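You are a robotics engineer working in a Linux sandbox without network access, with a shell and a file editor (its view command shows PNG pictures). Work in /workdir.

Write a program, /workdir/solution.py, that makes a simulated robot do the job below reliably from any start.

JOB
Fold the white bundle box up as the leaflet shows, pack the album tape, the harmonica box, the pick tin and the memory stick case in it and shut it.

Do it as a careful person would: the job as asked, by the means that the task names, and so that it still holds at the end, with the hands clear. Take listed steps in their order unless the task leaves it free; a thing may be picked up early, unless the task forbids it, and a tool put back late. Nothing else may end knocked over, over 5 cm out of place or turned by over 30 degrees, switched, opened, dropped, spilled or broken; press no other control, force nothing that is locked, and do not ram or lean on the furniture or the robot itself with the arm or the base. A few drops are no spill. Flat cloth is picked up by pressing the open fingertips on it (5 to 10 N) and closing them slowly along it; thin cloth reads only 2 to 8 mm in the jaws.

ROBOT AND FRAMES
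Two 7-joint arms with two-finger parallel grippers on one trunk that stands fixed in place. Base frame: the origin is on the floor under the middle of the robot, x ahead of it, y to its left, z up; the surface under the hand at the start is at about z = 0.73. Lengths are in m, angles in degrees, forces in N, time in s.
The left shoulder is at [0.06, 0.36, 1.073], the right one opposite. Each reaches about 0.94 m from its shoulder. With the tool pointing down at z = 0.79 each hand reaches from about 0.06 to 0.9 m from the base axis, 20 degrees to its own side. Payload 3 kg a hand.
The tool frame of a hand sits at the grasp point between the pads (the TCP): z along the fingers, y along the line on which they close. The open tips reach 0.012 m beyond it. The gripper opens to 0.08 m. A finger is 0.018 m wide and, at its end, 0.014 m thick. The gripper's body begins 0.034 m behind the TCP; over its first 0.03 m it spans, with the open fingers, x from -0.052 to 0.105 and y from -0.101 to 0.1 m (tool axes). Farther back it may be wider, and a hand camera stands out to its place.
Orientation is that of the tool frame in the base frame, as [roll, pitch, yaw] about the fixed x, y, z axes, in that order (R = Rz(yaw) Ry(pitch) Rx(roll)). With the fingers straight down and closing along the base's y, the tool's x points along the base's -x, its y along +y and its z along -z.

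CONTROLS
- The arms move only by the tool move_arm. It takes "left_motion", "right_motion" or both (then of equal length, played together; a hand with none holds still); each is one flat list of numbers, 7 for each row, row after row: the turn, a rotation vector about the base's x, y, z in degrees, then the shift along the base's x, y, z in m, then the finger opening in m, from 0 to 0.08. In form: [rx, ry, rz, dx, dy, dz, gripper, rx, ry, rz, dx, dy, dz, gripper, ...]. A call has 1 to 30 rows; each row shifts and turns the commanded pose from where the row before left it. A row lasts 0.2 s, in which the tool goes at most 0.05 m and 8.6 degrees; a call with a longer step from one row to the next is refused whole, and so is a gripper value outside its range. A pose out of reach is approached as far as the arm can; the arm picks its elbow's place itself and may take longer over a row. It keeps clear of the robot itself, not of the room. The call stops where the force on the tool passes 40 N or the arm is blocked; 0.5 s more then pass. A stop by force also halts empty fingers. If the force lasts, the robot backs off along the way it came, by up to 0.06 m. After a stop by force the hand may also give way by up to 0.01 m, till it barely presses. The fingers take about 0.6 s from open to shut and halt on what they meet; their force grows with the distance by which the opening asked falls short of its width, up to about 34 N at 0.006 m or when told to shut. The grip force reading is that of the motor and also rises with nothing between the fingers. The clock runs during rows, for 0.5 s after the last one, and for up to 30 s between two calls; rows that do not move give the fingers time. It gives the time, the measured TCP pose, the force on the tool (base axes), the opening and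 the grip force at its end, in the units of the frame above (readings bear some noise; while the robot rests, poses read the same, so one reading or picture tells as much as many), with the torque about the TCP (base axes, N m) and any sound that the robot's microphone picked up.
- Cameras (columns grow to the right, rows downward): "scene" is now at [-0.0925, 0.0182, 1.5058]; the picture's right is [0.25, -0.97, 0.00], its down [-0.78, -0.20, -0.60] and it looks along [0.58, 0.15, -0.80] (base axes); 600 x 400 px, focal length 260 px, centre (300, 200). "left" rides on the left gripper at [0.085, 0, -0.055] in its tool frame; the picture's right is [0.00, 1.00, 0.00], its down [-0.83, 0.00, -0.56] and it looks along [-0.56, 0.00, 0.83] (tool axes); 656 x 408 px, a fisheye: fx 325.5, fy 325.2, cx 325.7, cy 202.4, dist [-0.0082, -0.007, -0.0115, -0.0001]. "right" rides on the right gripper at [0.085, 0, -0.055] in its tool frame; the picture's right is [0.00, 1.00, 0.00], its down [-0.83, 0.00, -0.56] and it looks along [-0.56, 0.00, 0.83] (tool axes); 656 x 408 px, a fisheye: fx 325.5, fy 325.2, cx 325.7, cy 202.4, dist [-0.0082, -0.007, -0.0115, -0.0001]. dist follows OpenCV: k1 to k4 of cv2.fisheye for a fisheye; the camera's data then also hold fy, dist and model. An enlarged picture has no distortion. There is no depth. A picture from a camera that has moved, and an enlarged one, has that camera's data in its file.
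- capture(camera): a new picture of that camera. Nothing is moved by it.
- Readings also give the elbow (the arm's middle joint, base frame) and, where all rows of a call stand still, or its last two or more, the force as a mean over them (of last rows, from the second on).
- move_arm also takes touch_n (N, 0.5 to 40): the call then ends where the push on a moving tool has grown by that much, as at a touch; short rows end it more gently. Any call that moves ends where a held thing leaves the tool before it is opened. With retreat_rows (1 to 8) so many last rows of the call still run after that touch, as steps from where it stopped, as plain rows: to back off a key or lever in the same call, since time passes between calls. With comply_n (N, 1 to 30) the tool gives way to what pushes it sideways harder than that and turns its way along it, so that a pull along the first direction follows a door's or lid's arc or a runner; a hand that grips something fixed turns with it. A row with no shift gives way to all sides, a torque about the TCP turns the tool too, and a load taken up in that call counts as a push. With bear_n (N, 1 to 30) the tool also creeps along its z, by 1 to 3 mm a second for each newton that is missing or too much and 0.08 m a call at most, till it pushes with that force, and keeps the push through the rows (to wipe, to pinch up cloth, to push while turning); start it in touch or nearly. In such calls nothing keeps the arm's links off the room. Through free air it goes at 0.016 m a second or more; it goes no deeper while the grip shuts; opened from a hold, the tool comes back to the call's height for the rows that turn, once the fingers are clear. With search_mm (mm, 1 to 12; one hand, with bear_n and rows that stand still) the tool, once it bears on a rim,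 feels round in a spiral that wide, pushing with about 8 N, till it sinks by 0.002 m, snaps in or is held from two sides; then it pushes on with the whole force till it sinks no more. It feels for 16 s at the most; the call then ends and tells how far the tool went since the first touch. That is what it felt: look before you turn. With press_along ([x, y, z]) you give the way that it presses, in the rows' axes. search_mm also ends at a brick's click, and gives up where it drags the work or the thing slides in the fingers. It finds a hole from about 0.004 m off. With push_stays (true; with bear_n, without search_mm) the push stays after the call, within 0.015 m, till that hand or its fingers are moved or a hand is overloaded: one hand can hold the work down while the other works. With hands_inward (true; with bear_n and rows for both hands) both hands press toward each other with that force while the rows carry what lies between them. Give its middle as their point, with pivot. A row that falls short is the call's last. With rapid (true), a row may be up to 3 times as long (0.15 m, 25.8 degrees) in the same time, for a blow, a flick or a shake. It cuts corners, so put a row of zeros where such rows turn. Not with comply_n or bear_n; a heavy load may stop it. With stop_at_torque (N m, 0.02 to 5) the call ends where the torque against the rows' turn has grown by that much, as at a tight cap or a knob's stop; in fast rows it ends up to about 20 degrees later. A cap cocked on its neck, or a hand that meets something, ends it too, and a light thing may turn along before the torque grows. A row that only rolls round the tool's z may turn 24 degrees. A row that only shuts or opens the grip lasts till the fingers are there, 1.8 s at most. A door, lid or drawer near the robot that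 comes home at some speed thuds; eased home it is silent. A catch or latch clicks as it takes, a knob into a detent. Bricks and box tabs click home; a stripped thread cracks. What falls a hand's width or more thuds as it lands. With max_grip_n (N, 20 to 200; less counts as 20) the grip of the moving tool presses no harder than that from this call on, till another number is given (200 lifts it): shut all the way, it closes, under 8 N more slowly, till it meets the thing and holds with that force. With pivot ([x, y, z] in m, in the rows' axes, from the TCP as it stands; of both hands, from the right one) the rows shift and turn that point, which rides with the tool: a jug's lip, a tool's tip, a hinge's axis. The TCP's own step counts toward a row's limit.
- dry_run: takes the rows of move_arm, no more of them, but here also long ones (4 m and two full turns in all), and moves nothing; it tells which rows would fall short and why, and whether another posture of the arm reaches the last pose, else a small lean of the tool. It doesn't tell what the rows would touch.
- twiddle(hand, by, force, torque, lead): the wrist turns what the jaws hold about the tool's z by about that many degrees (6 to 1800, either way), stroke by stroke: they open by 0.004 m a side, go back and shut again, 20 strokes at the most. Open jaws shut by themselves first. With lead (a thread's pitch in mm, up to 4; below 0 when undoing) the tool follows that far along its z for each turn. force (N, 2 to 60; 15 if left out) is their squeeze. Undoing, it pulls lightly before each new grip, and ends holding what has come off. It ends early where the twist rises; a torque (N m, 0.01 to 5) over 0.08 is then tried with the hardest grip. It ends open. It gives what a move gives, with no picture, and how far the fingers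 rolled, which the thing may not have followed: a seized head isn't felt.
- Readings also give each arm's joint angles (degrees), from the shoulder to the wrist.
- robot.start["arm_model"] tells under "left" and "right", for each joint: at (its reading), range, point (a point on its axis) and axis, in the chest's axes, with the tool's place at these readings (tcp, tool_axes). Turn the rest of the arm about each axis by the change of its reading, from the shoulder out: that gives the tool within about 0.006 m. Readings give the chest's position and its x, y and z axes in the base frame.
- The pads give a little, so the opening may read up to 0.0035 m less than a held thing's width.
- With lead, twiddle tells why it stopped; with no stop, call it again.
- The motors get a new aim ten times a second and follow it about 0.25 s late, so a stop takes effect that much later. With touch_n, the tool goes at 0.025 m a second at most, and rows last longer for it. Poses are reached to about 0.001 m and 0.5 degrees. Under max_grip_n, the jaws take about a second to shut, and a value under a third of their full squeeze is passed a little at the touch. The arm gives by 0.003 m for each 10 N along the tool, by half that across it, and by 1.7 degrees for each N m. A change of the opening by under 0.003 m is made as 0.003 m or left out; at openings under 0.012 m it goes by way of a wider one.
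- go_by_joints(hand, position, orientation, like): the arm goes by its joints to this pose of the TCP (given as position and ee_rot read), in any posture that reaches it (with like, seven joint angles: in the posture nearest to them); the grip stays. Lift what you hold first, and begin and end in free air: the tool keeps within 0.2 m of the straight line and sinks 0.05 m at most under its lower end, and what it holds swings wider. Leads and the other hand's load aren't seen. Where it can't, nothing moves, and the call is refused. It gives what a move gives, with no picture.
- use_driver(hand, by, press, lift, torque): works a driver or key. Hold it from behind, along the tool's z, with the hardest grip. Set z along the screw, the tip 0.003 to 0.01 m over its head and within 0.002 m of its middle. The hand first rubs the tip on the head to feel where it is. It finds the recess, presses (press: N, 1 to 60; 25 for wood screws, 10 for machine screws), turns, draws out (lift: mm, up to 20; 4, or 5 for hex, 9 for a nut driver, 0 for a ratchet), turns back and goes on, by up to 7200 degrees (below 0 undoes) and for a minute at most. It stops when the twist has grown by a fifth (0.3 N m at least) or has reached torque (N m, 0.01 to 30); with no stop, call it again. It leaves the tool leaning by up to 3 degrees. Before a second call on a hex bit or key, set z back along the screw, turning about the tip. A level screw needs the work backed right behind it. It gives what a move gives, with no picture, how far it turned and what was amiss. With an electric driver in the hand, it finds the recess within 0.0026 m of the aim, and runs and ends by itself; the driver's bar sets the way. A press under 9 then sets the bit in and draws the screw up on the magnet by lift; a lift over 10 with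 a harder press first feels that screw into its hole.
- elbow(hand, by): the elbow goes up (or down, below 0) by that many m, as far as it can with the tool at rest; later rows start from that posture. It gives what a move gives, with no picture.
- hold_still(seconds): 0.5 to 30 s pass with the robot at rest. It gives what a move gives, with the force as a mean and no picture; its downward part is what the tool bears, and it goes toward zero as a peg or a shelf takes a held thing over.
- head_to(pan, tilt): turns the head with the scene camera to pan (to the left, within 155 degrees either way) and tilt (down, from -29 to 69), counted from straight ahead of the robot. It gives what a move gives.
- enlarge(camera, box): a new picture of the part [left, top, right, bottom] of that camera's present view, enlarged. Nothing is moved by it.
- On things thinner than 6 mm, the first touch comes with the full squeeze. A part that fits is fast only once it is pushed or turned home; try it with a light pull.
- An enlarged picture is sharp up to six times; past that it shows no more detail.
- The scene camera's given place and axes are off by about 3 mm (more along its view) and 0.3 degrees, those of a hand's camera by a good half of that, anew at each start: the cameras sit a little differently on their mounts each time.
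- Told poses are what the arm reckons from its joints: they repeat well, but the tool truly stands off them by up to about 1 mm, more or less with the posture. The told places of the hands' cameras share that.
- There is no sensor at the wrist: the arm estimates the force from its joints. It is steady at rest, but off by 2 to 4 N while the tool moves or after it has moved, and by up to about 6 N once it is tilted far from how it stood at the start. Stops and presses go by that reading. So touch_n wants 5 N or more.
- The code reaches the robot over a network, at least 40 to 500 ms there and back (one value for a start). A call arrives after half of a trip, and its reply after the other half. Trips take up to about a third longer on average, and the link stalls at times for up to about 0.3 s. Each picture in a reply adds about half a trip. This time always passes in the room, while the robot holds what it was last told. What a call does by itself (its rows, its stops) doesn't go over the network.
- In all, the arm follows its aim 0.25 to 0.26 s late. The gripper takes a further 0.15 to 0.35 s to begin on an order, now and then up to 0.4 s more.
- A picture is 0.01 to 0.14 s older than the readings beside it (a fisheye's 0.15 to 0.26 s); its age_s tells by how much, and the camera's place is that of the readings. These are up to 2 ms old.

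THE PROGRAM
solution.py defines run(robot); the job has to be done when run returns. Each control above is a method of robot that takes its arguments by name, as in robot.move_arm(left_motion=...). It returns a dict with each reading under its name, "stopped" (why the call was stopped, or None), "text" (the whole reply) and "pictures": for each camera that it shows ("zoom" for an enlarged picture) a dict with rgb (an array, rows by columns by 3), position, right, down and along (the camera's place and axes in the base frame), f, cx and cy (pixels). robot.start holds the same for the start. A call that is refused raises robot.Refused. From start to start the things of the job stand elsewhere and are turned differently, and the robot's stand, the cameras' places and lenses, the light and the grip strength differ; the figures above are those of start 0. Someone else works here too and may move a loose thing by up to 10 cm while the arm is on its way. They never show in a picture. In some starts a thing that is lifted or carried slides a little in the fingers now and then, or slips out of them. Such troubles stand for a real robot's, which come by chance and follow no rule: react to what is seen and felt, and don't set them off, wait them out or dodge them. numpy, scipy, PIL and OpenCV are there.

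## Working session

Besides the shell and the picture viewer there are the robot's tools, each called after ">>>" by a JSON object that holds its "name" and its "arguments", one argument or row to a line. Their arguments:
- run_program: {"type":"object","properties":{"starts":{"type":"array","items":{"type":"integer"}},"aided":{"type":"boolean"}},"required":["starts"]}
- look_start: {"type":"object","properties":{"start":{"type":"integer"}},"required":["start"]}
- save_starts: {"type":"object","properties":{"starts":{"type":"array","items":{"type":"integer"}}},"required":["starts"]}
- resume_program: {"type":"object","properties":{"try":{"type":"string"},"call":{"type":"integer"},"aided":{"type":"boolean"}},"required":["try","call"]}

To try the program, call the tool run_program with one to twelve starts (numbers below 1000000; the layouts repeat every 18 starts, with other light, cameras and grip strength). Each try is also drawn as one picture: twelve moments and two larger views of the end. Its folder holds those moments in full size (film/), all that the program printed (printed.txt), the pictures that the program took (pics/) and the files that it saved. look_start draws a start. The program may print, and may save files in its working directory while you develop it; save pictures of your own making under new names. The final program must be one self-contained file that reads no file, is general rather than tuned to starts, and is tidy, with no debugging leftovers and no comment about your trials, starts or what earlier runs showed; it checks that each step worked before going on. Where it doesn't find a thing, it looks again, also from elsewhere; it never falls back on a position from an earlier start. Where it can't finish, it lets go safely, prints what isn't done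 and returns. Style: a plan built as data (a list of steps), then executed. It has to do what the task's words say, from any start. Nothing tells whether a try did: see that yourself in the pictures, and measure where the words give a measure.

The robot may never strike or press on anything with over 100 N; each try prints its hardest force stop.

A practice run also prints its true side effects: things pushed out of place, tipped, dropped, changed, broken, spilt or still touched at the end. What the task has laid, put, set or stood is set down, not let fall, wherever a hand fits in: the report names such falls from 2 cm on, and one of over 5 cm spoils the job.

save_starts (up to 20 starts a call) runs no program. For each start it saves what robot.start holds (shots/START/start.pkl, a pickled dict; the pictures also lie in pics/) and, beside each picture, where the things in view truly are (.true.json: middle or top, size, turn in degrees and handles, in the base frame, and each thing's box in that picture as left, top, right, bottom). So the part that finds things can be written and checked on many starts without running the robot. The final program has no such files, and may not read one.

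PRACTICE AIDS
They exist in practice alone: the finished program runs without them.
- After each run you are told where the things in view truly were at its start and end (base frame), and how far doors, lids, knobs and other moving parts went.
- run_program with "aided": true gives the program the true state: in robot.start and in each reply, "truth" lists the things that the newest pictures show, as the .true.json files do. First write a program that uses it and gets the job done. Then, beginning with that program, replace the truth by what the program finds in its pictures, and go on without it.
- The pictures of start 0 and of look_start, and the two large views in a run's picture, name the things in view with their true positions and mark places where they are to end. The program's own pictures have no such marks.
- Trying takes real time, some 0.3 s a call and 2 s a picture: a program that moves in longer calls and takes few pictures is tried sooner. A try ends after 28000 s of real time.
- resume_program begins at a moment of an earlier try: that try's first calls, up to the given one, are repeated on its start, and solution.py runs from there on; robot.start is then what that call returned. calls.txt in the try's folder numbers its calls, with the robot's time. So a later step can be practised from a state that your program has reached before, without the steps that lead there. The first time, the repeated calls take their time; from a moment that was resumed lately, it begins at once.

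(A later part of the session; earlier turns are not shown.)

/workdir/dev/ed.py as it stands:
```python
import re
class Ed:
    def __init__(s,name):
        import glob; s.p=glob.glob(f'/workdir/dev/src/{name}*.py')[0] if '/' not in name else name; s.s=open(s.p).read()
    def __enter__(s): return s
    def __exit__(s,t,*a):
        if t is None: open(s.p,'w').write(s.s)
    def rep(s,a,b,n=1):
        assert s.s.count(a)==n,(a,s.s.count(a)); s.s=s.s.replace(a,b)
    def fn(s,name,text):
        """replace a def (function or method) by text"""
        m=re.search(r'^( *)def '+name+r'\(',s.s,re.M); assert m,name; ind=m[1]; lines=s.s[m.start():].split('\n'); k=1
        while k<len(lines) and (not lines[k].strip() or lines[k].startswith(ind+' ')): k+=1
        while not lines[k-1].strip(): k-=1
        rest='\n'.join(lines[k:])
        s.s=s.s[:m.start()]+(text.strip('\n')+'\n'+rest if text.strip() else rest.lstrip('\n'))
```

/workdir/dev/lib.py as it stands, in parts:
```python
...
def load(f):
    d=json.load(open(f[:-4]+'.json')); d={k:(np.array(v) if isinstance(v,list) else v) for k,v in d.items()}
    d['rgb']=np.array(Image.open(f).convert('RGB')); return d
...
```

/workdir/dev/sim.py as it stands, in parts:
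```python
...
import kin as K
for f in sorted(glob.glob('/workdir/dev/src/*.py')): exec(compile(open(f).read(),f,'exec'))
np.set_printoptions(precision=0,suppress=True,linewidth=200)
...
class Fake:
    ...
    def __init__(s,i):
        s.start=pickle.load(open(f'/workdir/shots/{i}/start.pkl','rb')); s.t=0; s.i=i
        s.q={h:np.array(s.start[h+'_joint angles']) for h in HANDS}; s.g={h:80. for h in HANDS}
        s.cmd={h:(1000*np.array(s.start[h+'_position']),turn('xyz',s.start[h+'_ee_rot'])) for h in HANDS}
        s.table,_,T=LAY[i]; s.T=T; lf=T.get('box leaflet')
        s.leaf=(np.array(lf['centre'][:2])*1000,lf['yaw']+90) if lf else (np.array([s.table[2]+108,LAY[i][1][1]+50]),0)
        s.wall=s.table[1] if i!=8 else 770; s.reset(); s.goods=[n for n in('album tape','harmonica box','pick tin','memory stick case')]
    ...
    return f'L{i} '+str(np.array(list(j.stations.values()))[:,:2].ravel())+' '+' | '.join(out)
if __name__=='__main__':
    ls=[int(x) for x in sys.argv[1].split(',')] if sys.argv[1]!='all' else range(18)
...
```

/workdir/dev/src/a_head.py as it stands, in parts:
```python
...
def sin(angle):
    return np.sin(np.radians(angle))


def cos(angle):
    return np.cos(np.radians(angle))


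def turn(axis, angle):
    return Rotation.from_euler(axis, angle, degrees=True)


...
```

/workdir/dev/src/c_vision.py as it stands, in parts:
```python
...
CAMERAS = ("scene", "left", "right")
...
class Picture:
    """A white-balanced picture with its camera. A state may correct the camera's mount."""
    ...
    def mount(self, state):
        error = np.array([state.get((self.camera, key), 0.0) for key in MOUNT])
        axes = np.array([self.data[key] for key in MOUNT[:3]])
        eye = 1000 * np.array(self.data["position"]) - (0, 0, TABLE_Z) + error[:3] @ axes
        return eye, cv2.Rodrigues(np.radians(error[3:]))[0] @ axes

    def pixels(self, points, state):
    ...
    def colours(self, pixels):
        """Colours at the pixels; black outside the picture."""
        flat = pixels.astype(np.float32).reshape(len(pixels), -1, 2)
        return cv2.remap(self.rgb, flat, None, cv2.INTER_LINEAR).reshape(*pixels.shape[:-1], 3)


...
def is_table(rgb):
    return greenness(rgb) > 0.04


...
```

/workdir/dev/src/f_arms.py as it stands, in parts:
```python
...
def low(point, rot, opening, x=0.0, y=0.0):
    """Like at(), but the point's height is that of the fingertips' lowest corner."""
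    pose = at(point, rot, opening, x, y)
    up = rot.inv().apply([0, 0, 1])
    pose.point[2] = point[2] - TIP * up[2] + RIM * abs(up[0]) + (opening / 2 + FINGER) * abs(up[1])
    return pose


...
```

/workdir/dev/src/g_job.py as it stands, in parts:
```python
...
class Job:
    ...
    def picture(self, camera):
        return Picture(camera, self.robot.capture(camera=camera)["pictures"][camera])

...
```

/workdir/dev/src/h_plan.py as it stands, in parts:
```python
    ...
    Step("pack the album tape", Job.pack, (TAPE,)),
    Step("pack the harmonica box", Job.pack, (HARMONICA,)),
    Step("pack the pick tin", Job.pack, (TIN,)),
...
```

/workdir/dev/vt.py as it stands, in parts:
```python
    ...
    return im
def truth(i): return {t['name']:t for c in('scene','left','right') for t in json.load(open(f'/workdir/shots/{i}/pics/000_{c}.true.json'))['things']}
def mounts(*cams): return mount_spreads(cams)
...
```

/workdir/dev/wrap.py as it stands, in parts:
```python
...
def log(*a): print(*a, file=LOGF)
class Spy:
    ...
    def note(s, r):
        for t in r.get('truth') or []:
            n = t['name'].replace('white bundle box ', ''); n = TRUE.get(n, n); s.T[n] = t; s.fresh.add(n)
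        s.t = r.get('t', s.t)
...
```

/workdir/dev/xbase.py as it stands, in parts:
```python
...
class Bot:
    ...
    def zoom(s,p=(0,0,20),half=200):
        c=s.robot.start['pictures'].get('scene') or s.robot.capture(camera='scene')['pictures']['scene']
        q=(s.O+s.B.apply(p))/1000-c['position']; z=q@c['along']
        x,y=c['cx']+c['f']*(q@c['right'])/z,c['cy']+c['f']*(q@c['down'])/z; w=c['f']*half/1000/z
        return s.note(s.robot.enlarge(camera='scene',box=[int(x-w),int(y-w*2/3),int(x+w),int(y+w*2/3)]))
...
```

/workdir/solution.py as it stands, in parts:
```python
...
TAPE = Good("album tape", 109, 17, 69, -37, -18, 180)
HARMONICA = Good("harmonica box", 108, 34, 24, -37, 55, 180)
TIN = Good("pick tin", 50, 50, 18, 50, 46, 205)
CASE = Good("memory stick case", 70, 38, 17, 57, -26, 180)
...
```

View /tmp/a.png

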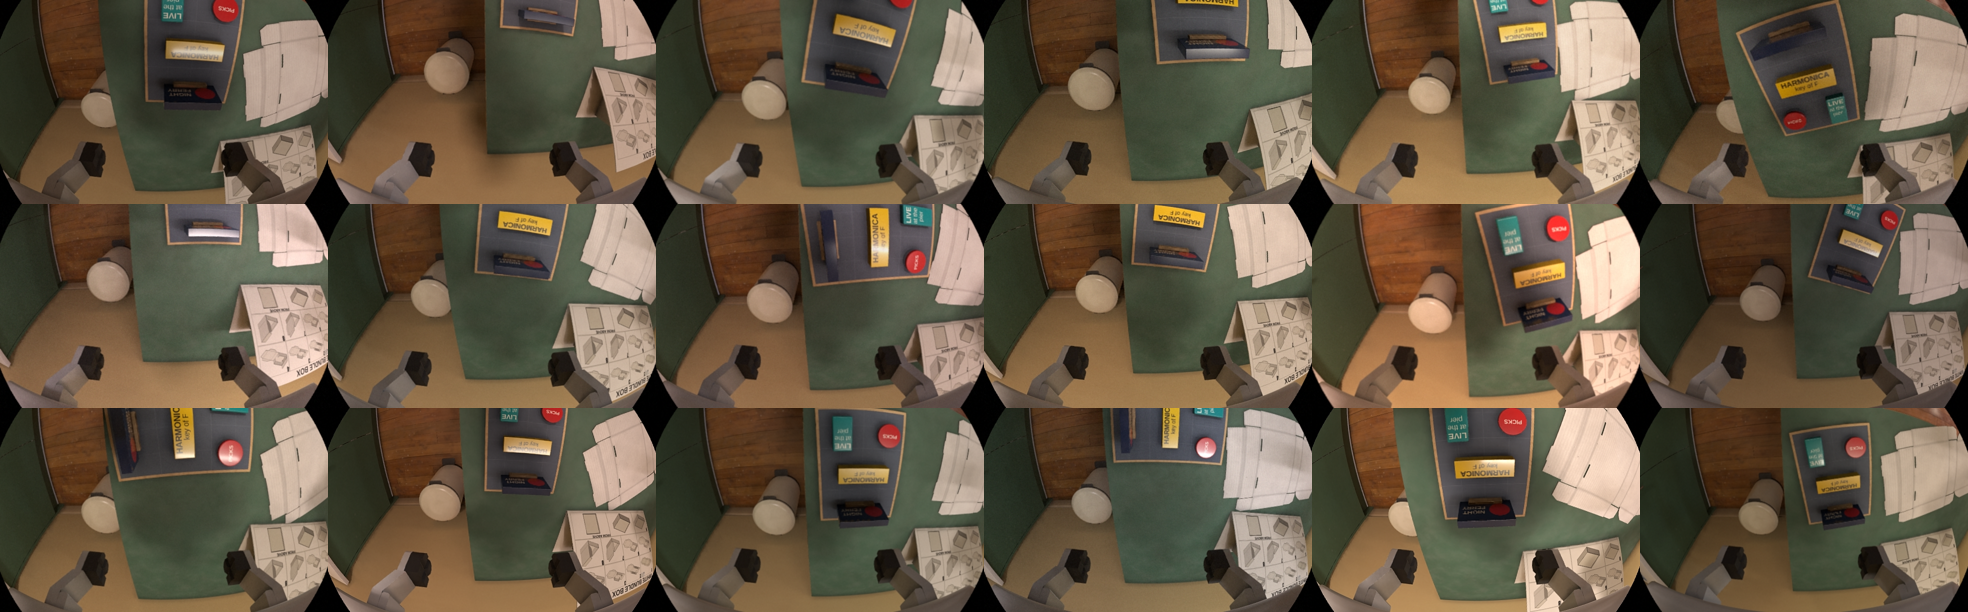

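```bash
cd /workdir/dev; export OMP_NUM_THREADS=1; cat > gcol.py <<'E'
import glob,pickle,json
for f in sorted(glob.glob('/workdir/dev/src/*.py')): exec(compile(open(f).read(),f,'exec'))
from PIL import Image,ImageDraw
def truth(i):
    T={}
    for c in CAMERAS:
        d=json.load(open(f'/workdir/shots/{i}/pics/000_{c}.true.json'))
        for v in d.values():
            if isinstance(v,list):
                for t in v:
                    if isinstance(t,dict): T[t['name']]=t
    return T
if __name__=='__main__':
  W=Image.new('RGB',(1460,1020),'white'); D=ImageDraw.Draw(W); rng=np.random.default_rng(0)
  for i in range(18):
    s=pickle.load(open(f'/workdir/shots/{i}/start.pkl','rb')); T=truth(i)
    for ci,c in enumerate(('scene','right')):
        p=Picture(c,s['pictures'][c]); 
        def put(pts,col):
            rgb=p.colours(p.pixels(pts,{})[:,None])[:,0]; rgb=rgb[rgb.sum(1)>12]
            if not len(rgb): return
            hsv=cv2.cvtColor(rgb[None].astype(np.float32),cv2.COLOR_RGB2HSV)[0]
            for h,sa,v in hsv:
                x=((h+40)%360)*4; y=ci*510+500-sa*500; D.ellipse([x-1,y-1,x+1,y+1],fill=col)
        for g,col in((TAPE,'blue'),(HARMONICA,'gold'),(TIN,'red'),(CASE,'cyan')):
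            t=T[g.name]; yaw=t['yaw']+90*(g is CASE); m=np.array(t['centre'])*1000-(0,0,730)
            l=rng.uniform(-.5,.5,(40,3))*(g.length-12,g.width-10,g.height-10)
            if g is TIN: l*=.7
            if g is not TAPE: l[:,2]=g.height/2
            else: l[:,2]=abs(l[:,2])
            put(turn('z',yaw).apply(l)+m,col)
        t=T['bundle goods board']; h=T['harmonica box']; m=np.array(h['centre'])*1000-(0,0,742)
        put(turn('z',h['yaw']).apply(np.c_[rng.choice([-1,1],40)*rng.uniform(66,76,40),rng.uniform(-50,50,40),np.zeros(40)])+m,'black')
        b=T['white bundle box']; m=np.array(b['centre'])*1000-(0,0,731)
        put(turn('z',b['yaw']).apply(np.c_[rng.uniform(-130,130,40),rng.uniform(-215,-205,40),np.zeros(40)])+m,'green')
        put(turn('z',b['yaw']).apply(np.c_[rng.uniform(-90,90,20),rng.uniform(-150,0,20),np.zeros(20)])+m,'gray')
  for h in range(0,360,20): D.text((((h+40)%360)*4,502),str(h),fill='black')
  for ci in (0,1):
    for sa in np.arange(.1,1,.1): D.text((1440,ci*510+495-sa*500),f'{sa:.1f}',fill='black')
  W.save('/tmp/a.png')
E
python gcol.py
```

```text
Traceback (most recent call last):
  File "/workdir/dev/gcol.py", line 32, in <module>
    t=T['bundle goods board']; h=T['harmonica box']; m=np.array(h['centre'])*1000-(0,0,742)
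      ~^^^^^^^^^^^^^^^^^^^^^^
KeyError: 'bundle goods board'
```

View /tmp/a.png

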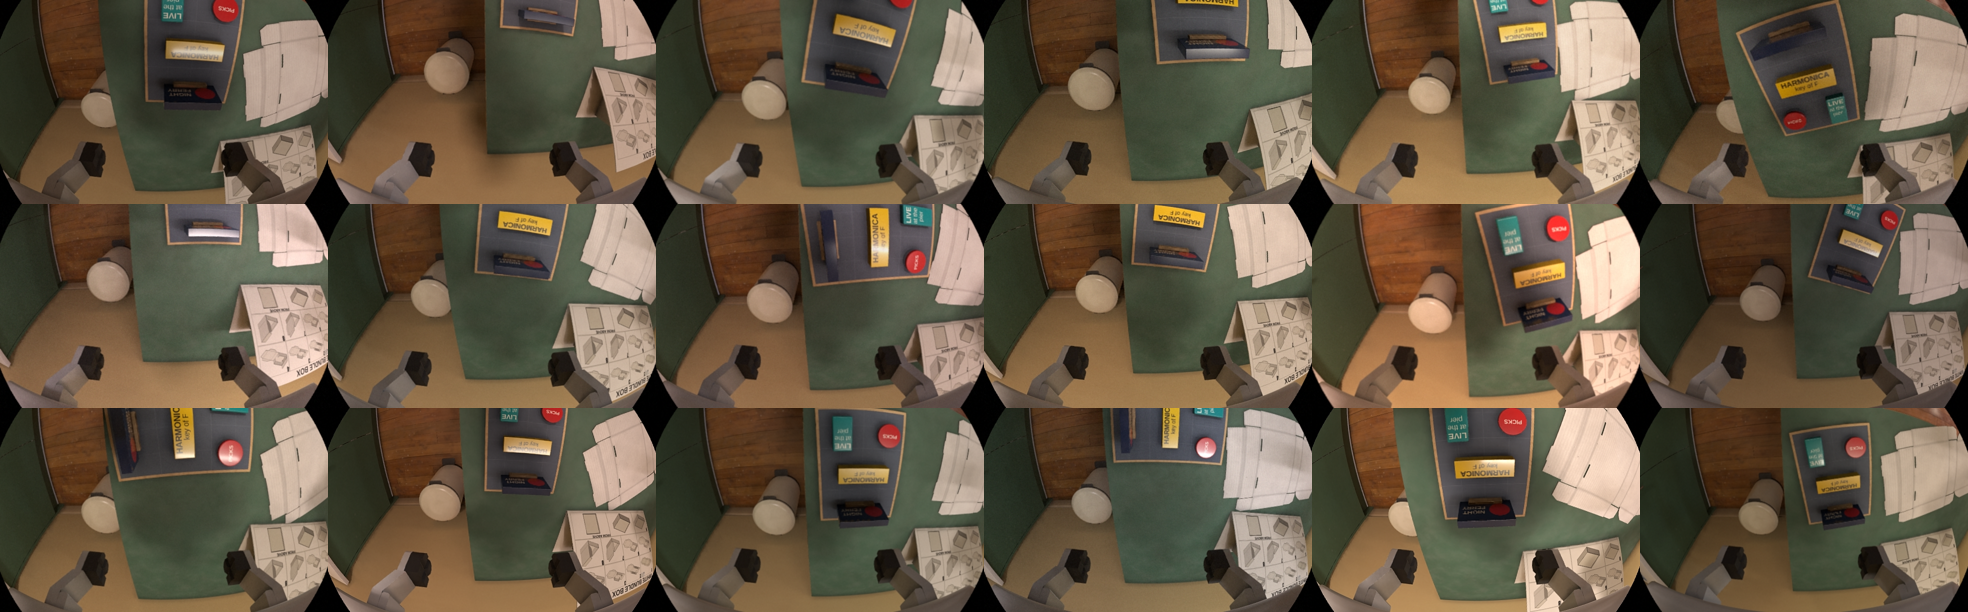

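```bash
cd /workdir/dev; export OMP_NUM_THREADS=1; sed -i "s/t=T\['bundle goods board'\]; //" gcol.py; python gcol.py
```

```text
(no output)
```

View /tmp/a.png

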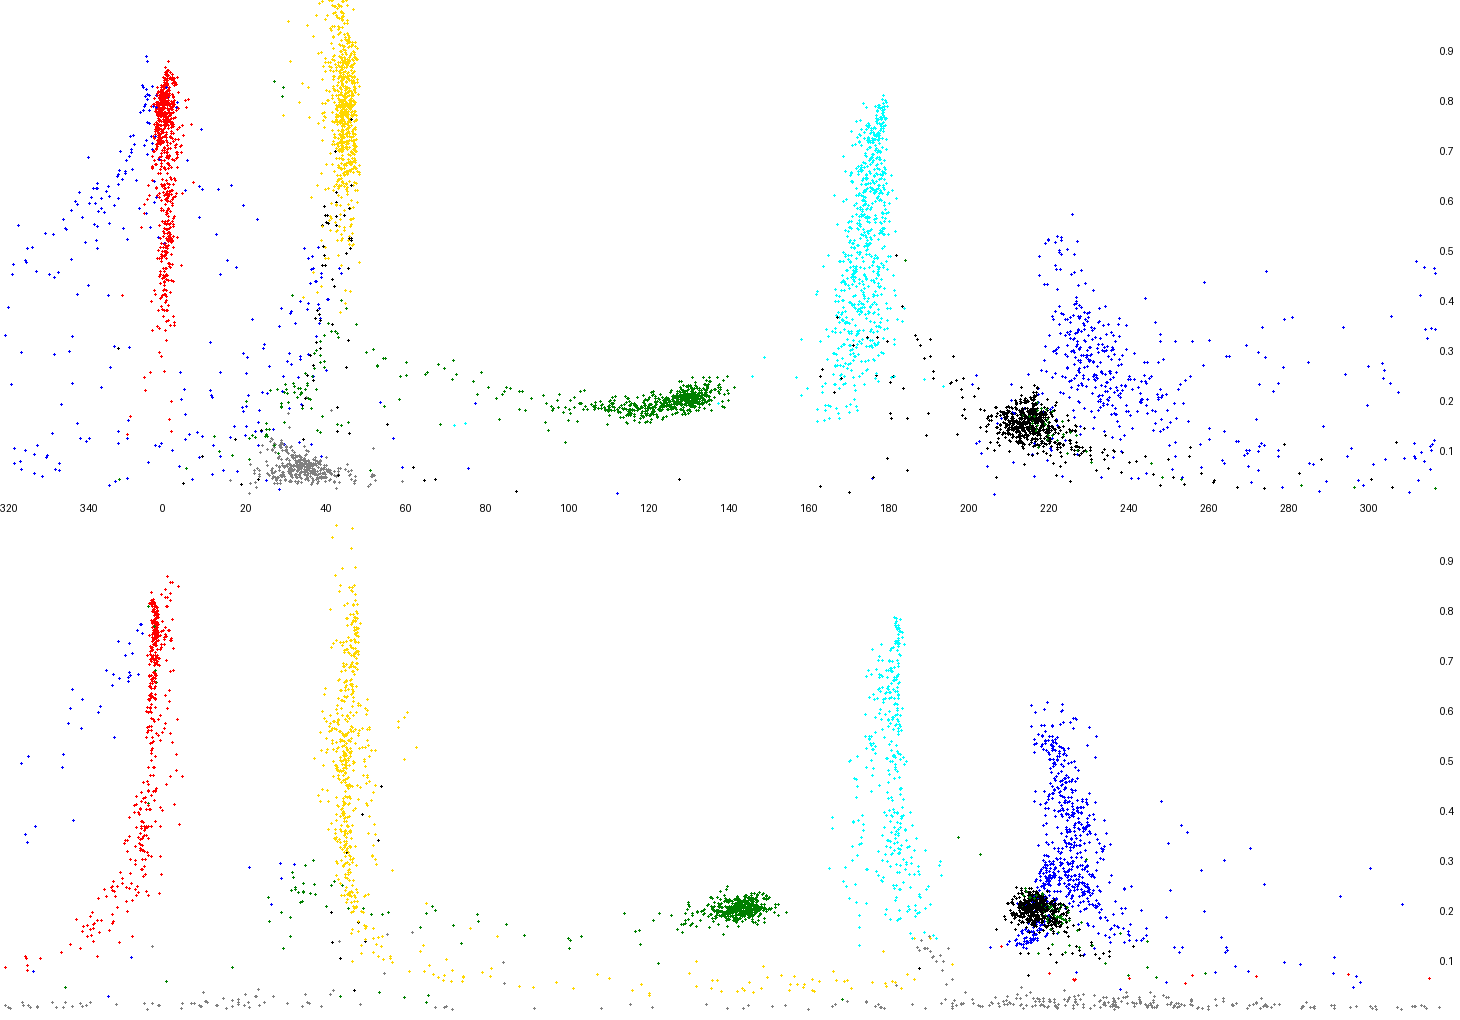

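```bash
cd /workdir/dev; export OMP_NUM_THREADS=1; python - <<'E'
import glob,numpy as np
from PIL import Image
for f in sorted(glob.glob('/workdir/runs/097_start8/pics/*right.png'))[-16:]+sorted(glob.glob('/workdir/runs/097_start8/pics/*zoom.png')):
    rgb=np.asarray(Image.open(f).convert('RGB'),np.float32); low,high=rgb.min(2),rgb.max(2)
    u=(high<250)&(low>.55*high); w=rgb[u&(low>=np.percentile(low[u],85))].mean(0)
    print(f[-13:],w.round(),(w/w.mean()).round(3),'finger',rgb[385:395,190:200].mean((0,1)).round())
E
cat /workdir/runs/097_start8/pics/297_right.json | cut -c1-600
```

```text
177_right.png [218. 184. 171.] [1.141 0.964 0.895] finger [104.  88.  75.]
204_right.png [218. 185. 174.] [1.131 0.964 0.904] finger [194. 164. 153.]
220_right.png [220. 186. 174.] [1.136 0.963 0.902] finger [94. 70. 60.]
231_right.png [217. 185. 175.] [1.126 0.965 0.909] finger [96. 79. 73.]
241_right.png [217. 186. 175.] [1.126 0.966 0.908] finger [92. 76. 70.]
245_right.png [215. 183. 171.] [1.132 0.965 0.902] finger [135. 115. 100.]
253_right.png [194. 167. 156.] [1.127 0.969 0.904] finger [124. 112.  97.]
270_right.png [222. 193. 180.] [1.12  0.975 0.906] finger [96. 83. 74.]
274_right.png [209. 184. 171.] [1.112 0.979 0.909] finger [165. 123.  83.]
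276_right.png [183. 159. 144.] [1.132 0.979 0.889] finger [180. 134.  90.]
289_right.png [201. 174. 161.] [1.122 0.976 0.901] finger [91. 96. 77.]
291_right.png [188. 165. 151.] [1.121 0.981 0.898] finger [167. 125.  85.]
297_right.png [129. 121. 111.] [1.071 1.007 0.923] finger [101.  86.  77.]
/272_zoom.png [208. 181. 169.] [1.12 0.97 0.91] finger [39. 19.  5.]
{"position": [0.4796, -0.0942, 0.8286], "right": [-0.1251, 0.9921, -0.0112], "down": [0.8149, 0.1092, 0.5692], "along": [0.5659, 0.062, -0.8222], "f": 325.5, "cx": 325.7, "cy": 202.4, "fy": 325.2, "dist": [-0.0082, -0.007, -0.0115, -0.0001], "model": "fisheye", "age_s": 0.194}
```

```bash
cd /workdir/dev; export OMP_NUM_THREADS=1; cat > src/e_goods.py <<'E'


# ---------------------------------------------------------------- the goods

FELT = 9.0        # height of the board on which the goods stand

# Faces are the widths and heights with which a thing can rest; u, v and camera tell how it is packed.
Good = namedtuple("Good", "name length faces hue u v camera")
TAPE = Good("album tape", 109, ((17, 69), (69, 17)), (245, 35), -37, -18, 180)
HARMONICA = Good("harmonica box", 108, ((34, 24), (24, 34)), (47, 8), -37, 55, 180)
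TIN = Good("pick tin", 50, ((50, 18),), (355, 14), 50, 46, 205)
CASE = Good("memory stick case", 70, ((38, 17),), (179, 16), 57, -26, 180)
GOODS = (TAPE, HARMONICA, TIN, CASE)
Found = namedtuple("Found", "x y yaw floor width height")


def corners(good, found):
    angles = np.arange(0, 360, 20)
    outline = np.c_[cos(angles), sin(angles)] if good is TIN else np.array([(1, 1), (1, -1), (-1, -1), (-1, 1)])
    points = [np.c_[outline * (good.length / 2, found.width / 2), np.full(len(outline), z)] for z in (0, found.height)]
    return turn("z", found.yaw).apply(np.vstack(points)) + (found.x, found.y, found.floor)


def filled(points, shape):
    """A mask of the points' convex hull; they are given as column and row."""
    hull = cv2.convexHull(np.rint(16 * np.clip(points, -5000, 5000)).astype(np.int32))
    return cv2.fillConvexPoly(np.zeros(shape, np.uint8), hull, 255, cv2.LINE_AA, 4).astype(np.float32) / 255


def likeness(rgb, good):
    """How much each pixel speaks for the thing. Glare and white print do so a little."""
    hue, saturation, value = cv2.split(cv2.cvtColor(cv2.GaussianBlur(rgb, (0, 0), 0.8), cv2.COLOR_RGB2HSV))

    def tinted(middle, span, least):
        return (abs((hue - middle + 180) % 360 - 180) < span) * np.clip((saturation - least) / 0.08, 0, 1) * (value > 8)

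    glare = 0.25 * ((value > 140) & (saturation < 0.25))
    if good is not TAPE:
        return np.maximum(tinted(*good.hue, 0.2), glare).astype(np.float32)
    felt = saturation[(abs(hue - 215) < 15) & (abs(saturation - 0.2) < 0.1)]
    navy = tinted(*good.hue, (np.median(felt) if len(felt) > 2000 else 0.2) + 0.03)
    return np.max([navy, 0.4 * tinted(335, 35, 0.4), glare], 0).astype(np.float32)


def fit_good(picture, state, good, guess, span, others=(), faces=None):
    """Slides the thing's silhouette over the picture, within span of the guess. Gives a score and the place."""
    evidence, eye = likeness(picture.rgb, good), picture.mount(state)[0]
    for other in others:
        evidence *= 1 - filled(picture.pixels(corners(*other), state), evidence.shape)

    def best_match(found, reach, cell, turns):
        half = int(100 / cell)
        steps = cell * np.arange(-half - reach // cell, half + reach // cell + 1)
        x, y = np.meshgrid(found.x + steps, found.y + steps)
        top = found.floor + found.height
        pixels = picture.pixels(np.dstack([x, y, np.full_like(x, top)]), state)
        plane, matches = cv2.remap(evidence, pixels.astype(np.float32), None, cv2.INTER_LINEAR), []
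        for yaw in found.yaw + (turns if good is not TIN else np.zeros(1)):
            rays = corners(good, found._replace(yaw=yaw)) - eye
            shadow = (eye + rays * (top - eye[2]) / rays[:, 2:])[:, :2] - (found.x, found.y)
            inside = filled(shadow / cell + half, (2 * half + 1,) * 2)
            around = cv2.dilate(inside, np.ones((2 * int(6 / cell) + 1,) * 2)) - inside
            kernel = inside / max(inside.sum(), 1) - 0.6 * around / max(around.sum(), 1)
            scores = cv2.matchTemplate(plane, kernel, cv2.TM_CCORR)
            row, column = np.add(np.unravel_index(scores.argmax(), scores.shape), half)
            matches.append((scores.max(), found._replace(x=x[row, column], y=y[row, column], yaw=yaw)))
        return max(matches)

    fits = []
    for rank, (width, height) in enumerate(faces or good.faces):
        found = guess._replace(width=width, height=height)
        for search in ((span, 3, np.arange(-90, 90, 10)), (30, 2, np.arange(-15, 16, 3)), (6, 1, np.arange(-3, 4))):
            score, found = best_match(found, *search)
        fits.append((score - 0.08 * rank, found))
    return max(fits)
E
python - <<'E'
from ed import Ed
with Ed('c_') as e:
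    e.fn('__init__','''
    def __init__(self, camera, data, white=None):
        self.camera, self.data = camera, data
        rgb = np.asarray(data["rgb"], np.float32)
        if white is None:
            darkest, brightest = rgb.min(2), rgb.max(2)
            usable = (brightest < 250) & (darkest > 0.55 * brightest)
            white = rgb[usable & (darkest >= np.percentile(darkest[usable], 85))].mean(0)
        self.white, self.rgb = white, rgb * (200 / white)
''')
E
cat > gt.py <<'E'
import sys; exec(open('/workdir/dev/gcol.py').read().split("if __name__")[0])
def tf(T,g):
    t=T[g.name]; return Found(1000*t['centre'][0],1000*t['centre'][1],t['yaw']+90*(g is CASE),9,*g.faces[0])
def err(f,t,g):
    e=turn('z',-t.yaw).apply([f.x-t.x,f.y-t.y,0]); return f'{e[0]:.0f},{e[1]:.0f},{0 if g is TIN else (f.yaw-t.yaw+90)%180-90:.0f}'+('!' if f.width!=t.width else '')
if __name__=='__main__':
  for i in range(18):
    s=pickle.load(open(f'/workdir/shots/{i}/start.pkl','rb')); T=truth(i); out=f'{i:2}'; t0=time.time()
    for c in('scene','right'):
        p=Picture(c,s['pictures'][c]); oth=[]; out+=' |'
        for g in GOODS:
            t=tf(T,g); px=p.pixels(corners(g,t),{})
            if (px<0).any(): out+=' '*16; continue
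            sc,f=fit_good(p,{},g,Found(500,-130,0,9,0,0) if c=='scene' else t._replace(x=t.x+50,y=t.y-40,yaw=0),330 if c=='scene' else 130,oth); oth.append((g,f))
            out+=f' {sc:.2f} {err(f,t,g):10}'
    print(out,f'{time.time()-t0:.1f}s')
E
python gt.py
```

```text
 0 | 0.17 216,-43,-14 0.75 2,7,0      0.87 2,7,0      0.73 5,-3,3     | 0.35 0,-11,-11  0.58 0,-2,-1                                    0.9s
 1 | 0.21 -9,11,49   0.79 4,0,0      0.87 3,2,0      0.79 -2,-3,0    | 0.36 -1,-2,-1                                                   0.7s
 2 | 0.16 -233,167,-85 0.80 -4,3,-2    0.90 -4,4,0     0.85 2,3,1      | 0.31 -1,-1,-2   0.78 -1,1,0                                     0.8s
 3 | 0.27 1,-7,6     0.84 1,-5,0     0.89 2,-4,0     0.81 -7,-0,1    | 0.27 3,-2,-5                                                    0.7s
 4 | 0.52 -4,-5,0    0.86 -2,-2,1    0.90 -2,0,0     0.92 -1,2,0     | 0.56 -2,-1,-4   0.79 0,0,-1                                     0.8s
 5 | 0.37 4,6,4      0.78 1,5,-1     0.85 -1,4,0     0.81 10,-2,-3   | 0.56 -2,-1,2    0.96 -1,-2,0    0.85 -2,-3,0    0.84 1,2,0      0.9s
 6 | 0.26 -1,0,2     0.83 -1,4,1     0.89 -1,6,0     0.88 3,1,-1     | 0.17 -0,-1,-1                                                   0.7s
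 7 | 0.34 4,-2,-1    0.82 5,2,0      0.89 4,4,0      0.88 2,-5,0     | 0.41 -2,-2,-2   0.92 -1,-1,0                                    0.8s
 8 | 0.16 398,262,-69 0.83 -2,1,3     0.76 -1,2,0     0.78 -1,-1,2    | 0.56 4,1,0      0.76 2,1,0      0.84 0,0,0      0.89 -2,-1,0    0.9s
 9 | 0.17 2,4,-2     0.77 2,8,-1     0.89 1,8,0      0.86 6,-3,2     | 0.29 2,-1,-2    0.93 4,1,0                                      0.8s
10 | 0.35 -23,4,35   0.86 -7,-6,-2   0.90 -5,-2,0    0.88 -4,4,1     | 0.30 -42,5,-21  0.76 -2,-3,-1   0.78 -4,0,0     0.83 -2,1,0     0.9s
11 | 0.18 172,34,-33 0.85 0,11,-1    0.89 0,14,0     0.88 12,-1,1    | 0.35 3,-0,-3    0.68 1,2,0      0.87 1,3,0                      0.8s
12 | 0.16 372,226,-69 0.84 2,4,0      0.82 1,3,0      0.87 3,-3,0     |                                 0.68 2,-4,0                     0.6s
13 | 0.17 183,-29,-45 0.80 1,9,1      0.87 2,12,0     0.83 9,-2,2     | 0.38 0,-4,-1    0.61 0,-3,0                                     0.8s
14 | 0.17 151,-88,-3 0.85 1,6,-1     0.89 1,8,0      0.87 6,-1,3     | 0.31 3,-14,-13  0.89 2,-2,0     0.88 2,-1,0     0.87 -2,-2,0    0.9s
15 | 0.40 3,-0,-5    0.81 -5,-1,2    0.82 -7,-2,0    0.86 -2,5,4     |                                 0.60 -0,-3,0                    0.6s
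16 | 0.17 217,-19,-50 0.70 -1,8,4     0.86 0,7,0      0.83 4,-0,2     | 0.39 3,-12,11   0.73 1,-4,0     0.94 1,-4,0                     0.8s
17 | 0.16 249,-539,8 0.82 6,1,0      0.89 7,3,0      0.82 -1,-6,1    | 0.34 0,-13,-12  0.95 2,-2,0     0.88 1,-1,0     0.83 -2,-1,0    0.9s
```

```bash
cd /workdir/dev; export OMP_NUM_THREADS=1; cat > /tmp/v.py <<'E'
exec(open('/workdir/dev/gt.py').read().split("if __name__=='__main__':\n  for")[0])
W=Image.new('RGB',(9*210,8*130))
for i in range(18):
    s=pickle.load(open(f'/workdir/shots/{i}/start.pkl','rb')); T=truth(i)
    for ci,c in enumerate(('scene','right')):
        p=Picture(c,s['pictures'][c]); px=p.pixels(corners(TAPE,tf(T,TAPE)),{}); m=px.mean(0); r=(42,26) if c=='scene' else (105,65)
        box=[int(v) for v in(m[0]-r[0],m[1]-r[1],m[0]+r[0],m[1]+r[1])]
        for k,im in enumerate((np.clip(p.rgb*1.8,0,255),likeness(p.rgb,TAPE)*255)):
            W.paste(Image.fromarray(im.astype(np.uint8)).crop(box).resize((210,130),Image.BICUBIC),((i%9)*210,(ci*4+(i//9)*2+k)*130))
W.save('/tmp/a.png')
E
python /tmp/v.py
```

```text
(no output)
```

View /tmp/a.png

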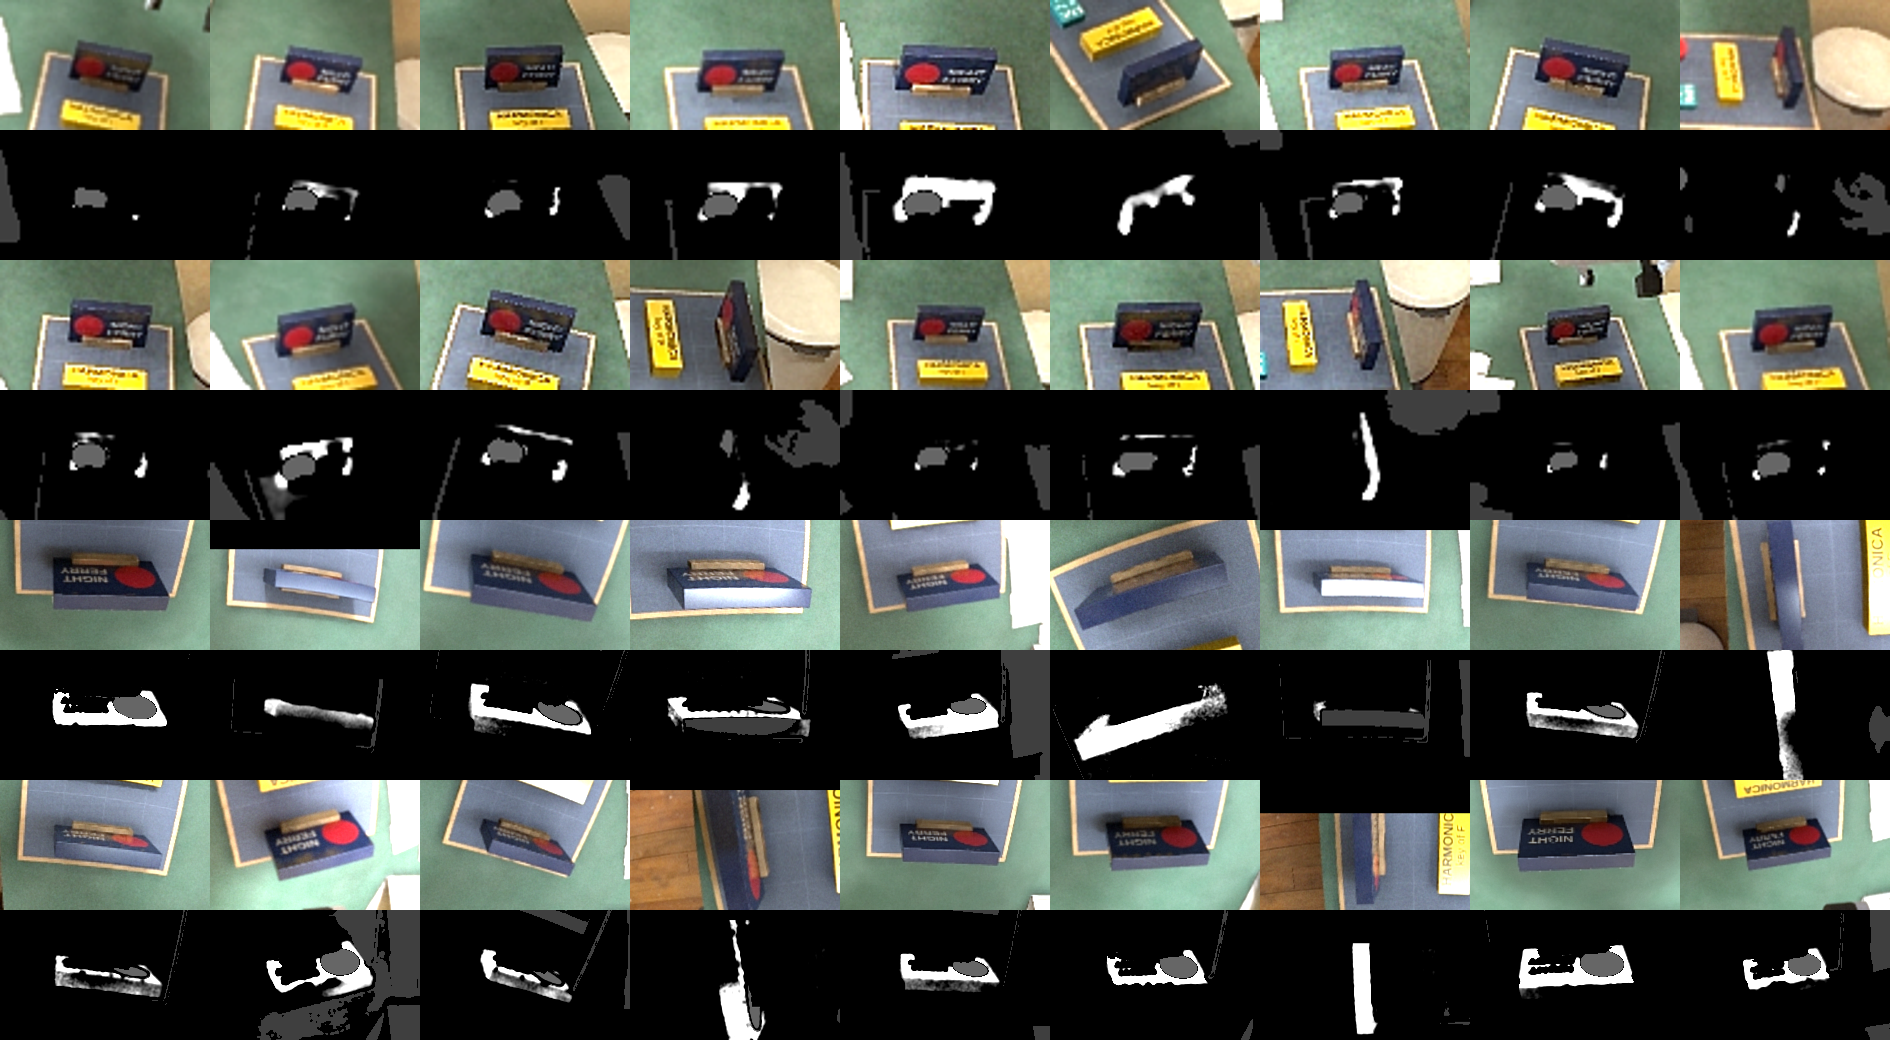

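```bash
cd /workdir/dev; export OMP_NUM_THREADS=1; python - <<'E'
from ed import Ed
with Ed('e_') as e:
    e.rep('''    felt = saturation[(abs(hue - 215) < 15) & (abs(saturation - 0.2) < 0.1)]
    navy = tinted(*good.hue, (np.median(felt) if len(felt) > 2000 else 0.2) + 0.03)
    return np.max([navy, 0.4 * tinted(335, 35, 0.4), glare], 0).astype(np.float32)
''','''    felt = (abs(hue - 215) < 15) & (abs(saturation - 0.2) < 0.1) & (value > 40)
    felt_saturation, felt_value = np.median([saturation[felt], value[felt]], 1) if felt.sum() > 500 else (0.2, 90)
    dark = np.clip((DK - value / felt_value) / 0.15, 0, 1) * (value > 8) * ~is_table(rgb) * (1 - tinted(25, 20, 0.45))
    return np.max([tinted(*good.hue, felt_saturation + 0.03), dark, RD * tinted(335, 35, 0.4), glare], 0).astype(np.float32)
''')
    e.rep('''            kernel = inside / max''','''            inside -= WT * filled(np.split(shadow, 2)[1] / cell + half, inside.shape) * (good is TAPE and found.height > 40)
            kernel = inside / max''')
E
cat > /tmp/t.py <<'E'
exec(open('/workdir/dev/gt.py').read().split("if __name__=='__main__':\n  for")[0])
D=[]
for i in range(18):
    s=pickle.load(open(f'/workdir/shots/{i}/start.pkl','rb')); T=truth(i); D.append(([Picture(c,s['pictures'][c]) for c in('scene','right')],tf(T,TAPE)))
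for DK,RD,WT in eval(sys.argv[1]):
    print(DK,RD,WT)
    for c in (0,1):
        o=''
        for P,t in D:
            sc,f=fit_good(P[c],{},TAPE,t._replace(x=t.x+50,y=t.y-40,yaw=0) if c else Found(500,-130,0,9,0,0),130 if c else 330); o+=f' {sc*100:.0f}:{err(f,t,TAPE)}'
        print(o)
E
python /tmp/t.py "[(.75,.7,0),(.75,.7,.7),(.65,.7,.7),(.85,.7,.7)]"
```

```text
0.75 0.7 0
 62:1,3,2 65:4,-4,1 74:-6,-3,2 70:2,-8,0 67:-4,2,5 67:-203,-270,21 71:-1,-1,0 71:5,2,1 56:10,-0,-2 68:1,9,0 63:129,-269,41 75:0,7,-1 67:5,7,5 73:2,12,2 68:0,1,2 64:-1,0,1 64:-93,-63,-86 69:5,-6,0
 66:11,-19,-1 40:1,20,-7 55:3,-10,-8 41:16,-8,-4 68:3,-1,0 60:-2,-1,2 36:192,56,-77 50:2,-9,-8 58:3,3,-1 39:31,-0,-2 76:-9,217,65 53:6,-2,-4 65:-1,5,8 53:1,-6,-3 66:-90,190,89 68:-20,7,2 67:-0,-20,2 68:7,-20,-3
0.75 0.7 0.7
 67:3,19,1 65:6,6,5 75:-5,-2,2 73:5,1,7 71:-2,6,5 81:2,3,2 72:2,8,7 74:4,6,6 60:-29,13,2 73:2,16,9 64:-4,-3,-1 75:1,9,-1 73:-0,9,4 77:3,20,-5 69:3,11,-3 66:-21,10,2 64:-166,-83,-62 71:9,5,7
 63:10,-17,-3 46:-5,24,-1 61:-1,-0,-3 42:5,1,-2 68:-1,6,3 54:-2,-7,-2 43:199,60,-82 58:-1,2,1 57:-1,2,-1 46:31,1,-3 82:-9,221,64 58:1,2,-3 73:-8,10,2 62:0,-1,0 67:10,-15,-3 72:-17,8,1 65:0,-15,1 69:6,-15,-5
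0.65 0.7 0.7
 63:4,18,1 57:7,8,6 67:-5,0,0 66:4,1,6 70:-1,4,5 78:2,1,4 63:2,10,7 70:5,1,-1 59:-17,11,2 69:2,9,0 64:-4,-3,-1 72:1,9,-1 67:-1,10,3 76:3,16,3 69:-1,-2,0 62:-5,8,-8 65:60,-31,-75 65:6,1,-1
 58:6,-12,-4 38:-1,4,2 59:-1,2,-1 40:2,2,-2 65:0,2,-2 55:-20,-15,-3 18:199,61,-80 52:-1,1,0 56:-1,2,-1 41:3,1,-1 81:-9,219,65 49:-0,4,-3 70:-8,10,4 59:-1,-1,-1 65:7,-11,-5 72:-20,8,1 60:1,-2,0 64:3,-10,-7
0.85 0.7 0.7
 66:3,20,1 71:7,10,1 75:-4,1,1 74:4,1,5 69:-1,8,-2 68:-214,-278,22 74:2,9,7 72:4,7,6 62:-30,12,4 71:1,17,8 64:-4,-3,-1 73:2,24,-2 72:-3,8,3 72:3,21,-6 71:3,12,-4 67:-21,9,3 64:-169,-81,-56 72:9,6,7
 69:-0,4,5 56:-3,24,-1 63:1,0,-1 52:22,-10,-3 72:-2,6,2 63:-1,-5,-2 62:199,61,-81 62:29,-0,-6 55:-4,17,4 57:42,1,-4 81:-10,221,63 61:1,2,-2 73:-8,9,2 62:0,-1,-1 68:12,-18,-3 71:-20,7,1 69:2,-19,3 73:8,-20,-2
```

```bash
cd /workdir/dev; export OMP_NUM_THREADS=1; python - <<'E'
from ed import Ed
with Ed('e_') as e:
    e.fn('fit_good','''
def edge_field(rgb):
    """Two channels that tell the direction of each pixel's edge, however faint it is."""
    across, down = (cv2.Sobel(np.log(rgb + 10), -1, *order) for order in ((1, 0), (0, 1)))
    field = ((across + 1j * down) ** 2).sum(2)
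    return np.dstack([field.real, field.imag]) / (abs(field) + EPS)[..., None]


def template(shadow, half, margin):
    """What likeness and edge_field should show of a thing whose corners lie at these cells."""
    inside = filled(shadow, (2 * half + 1,) * 2)
    around = cv2.dilate(inside, np.ones((2 * margin + 1,) * 2)) - inside
    lines = np.zeros((*inside.shape, 2), np.float32)
    for points in (shadow, shadow[len(shadow) // 2:]):
        rim = cv2.convexHull(np.rint(16 * points).astype(np.int32))[:, 0]
        for start, end in zip(rim, np.roll(rim, 1, 0)):
            twice = 2 * np.arctan2(*(end - start)[::-1])
            cv2.line(lines, start.tolist(), end.tolist(), (-np.cos(twice), -np.sin(twice)), shift=4)
    return np.dstack([inside / max(inside.sum(), 1) - 0.6 * around / max(around.sum(), 1),
                      LAM * lines / max(lines.any(2).sum(), 1)]).astype(np.float32)


def fit_good(picture, state, good, guess, span, others=(), faces=None):
    """Slides the thing's silhouette over the picture, within span of the guess. Gives a score and the place."""
    evidence, eye = likeness(picture.rgb, good), picture.mount(state)[0]
    for other in others:
        evidence *= 1 - filled(picture.pixels(corners(*other), state), evidence.shape)
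    layers = np.dstack([evidence, picture.rgb]).astype(np.float32)

    def best_match(found, reach, cell, turns):
        half = int(100 / cell)
        steps = cell * np.arange(-half - reach // cell, half + reach // cell + 1)
        x, y = np.meshgrid(found.x + steps, found.y + steps)
        top = found.floor + found.height
        pixels = picture.pixels(np.dstack([x, y, np.full_like(x, top)]), state)
        plane, matches = cv2.remap(layers, pixels.astype(np.float32), None, cv2.INTER_LINEAR), []
        plane = np.dstack([plane[..., 0], edge_field(plane[..., 1:])]).astype(np.float32)
        for yaw in found.yaw + (turns if good is not TIN else np.zeros(1)):
            rays = corners(good, found._replace(yaw=yaw)) - eye
            shadow = (eye + rays * (top - eye[2]) / rays[:, 2:])[:, :2] - (found.x, found.y)
            scores = cv2.matchTemplate(plane, template(shadow / cell + half, half, 6 // cell), cv2.TM_CCORR)
            row, column = np.add(np.unravel_index(scores.argmax(), scores.shape), half)
            matches.append((scores.max(), found._replace(x=x[row, column], y=y[row, column], yaw=yaw)))
        return max(matches)

    fits = []
    for rank, (width, height) in enumerate(faces or good.faces):
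        found = guess._replace(width=width, height=height)
        for search in ((span, 3, np.arange(-90, 90, 6)), (30, 2, np.arange(-12, 13, 2)), (20, 1, np.arange(-4, 5))):
            score, found = best_match(found, *search)
        fits.append((score - 0.08 * rank, found))
    return max(fits)
''')
E
sed -i 's/for DK,RD,WT in/for DK,RD,EPS,LAM in/; s/print(DK,RD,WT)/print(DK,RD,EPS,LAM)/' /tmp/t.py
time python /tmp/t.py "[(.65,.7,.1,1),(.65,.7,.3,1),(.65,.7,.1,.6),(.65,.7,.03,1.5)]"
```

```text
0.65 0.7 0.1 1
 125:1,2,0 115:3,-4,1 134:-5,0,0 135:0,-8,0 133:-4,-4,0 139:3,7,0 135:-2,0,0 128:4,-1,0 121:4,-1,-1 126:1,6,1 126:-8,-8,0 120:-0,8,0 129:8,-1,0 134:1,8,-1 137:-1,2,-1 121:-3,-1,-1 120:1,5,0 132:5,-3,0
 121:0,-2,-1 105:1,-2,0 123:-1,1,-1 107:1,2,0 147:1,-0,-1 127:-1,-2,0 103:2,-1,0 118:-1,-1,0 135:2,1,0 117:3,1,0 107:10,177,80 116:2,1,-1 126:-4,-1,-1 130:1,-3,0 115:2,-3,-1 107:-20,8,-1 123:1,-5,0 119:2,-6,-1
0.65 0.7 0.3 1
 112:1,2,0 103:3,-4,1 125:-5,0,0 124:0,-8,0 127:-5,-4,0 131:3,7,0 126:-2,0,0 121:4,-1,0 111:4,-1,0 120:1,6,1 115:-8,-8,0 117:-0,8,0 124:8,-1,-1 122:1,8,-1 131:-1,2,-1 115:-3,-1,-1 112:1,5,0 124:5,-2,0
 116:0,-2,-1 99:1,-2,0 120:-1,1,-1 102:1,2,-1 141:1,-0,-1 121:-1,-2,0 100:2,-1,0 114:-1,-1,0 130:2,1,0 112:3,1,0 100:11,178,83 112:1,1,-1 120:-9,-0,0 124:0,-2,0 107:2,-3,0 100:-20,8,-1 118:1,-5,0 112:2,-6,-1
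0.65 0.7 0.1 0.6
 99:1,2,0 91:3,-4,1 106:-5,0,0 107:0,-8,0 107:-4,-3,0 113:3,7,0 106:-2,0,0 104:4,-1,0 95:4,-1,-1 103:1,6,1 99:-8,-8,0 100:-0,8,0 101:8,-1,0 109:1,8,-1 107:-1,3,-2 96:-3,-1,-1 94:1,5,0 104:5,-3,0
 88:0,-2,-1 74:1,-2,0 92:-1,1,-1 74:2,1,-2 115:1,-0,-1 99:-1,-2,0 69:2,-1,0 89:-1,-1,0 103:2,1,0 84:3,1,0 89:10,178,80 87:2,1,-1 100:-4,-1,-1 98:1,-3,0 89:-86,195,-84 90:-20,8,1 92:1,-5,0 90:2,-6,-1
0.65 0.7 0.03 1.5
 170:1,2,0 156:3,-5,1 179:-5,0,0 181:0,-9,-1 172:-4,-4,0 175:3,7,0 177:-2,0,0 164:4,-1,0 165:4,-1,-1 162:0,6,1 170:-8,-8,0 148:-1,9,0 170:8,-1,0 177:1,8,-1 179:-1,3,-1 159:-3,-1,-1 159:1,5,0 176:5,-3,0
 166:0,-2,-1 147:1,-2,0 167:-1,1,-1 150:1,2,0 190:1,-0,-1 168:-1,-2,0 148:2,-1,0 157:-1,-1,0 180:2,1,0 161:2,1,-1 138:18,180,-90 155:2,1,-1 164:-3,-1,0 175:1,-3,0 152:2,-4,-1 134:-20,8,-1 166:1,-4,0 160:2,-6,-1
real	1m33.074s
user	1m32.732s
sys	0m0.348s
```

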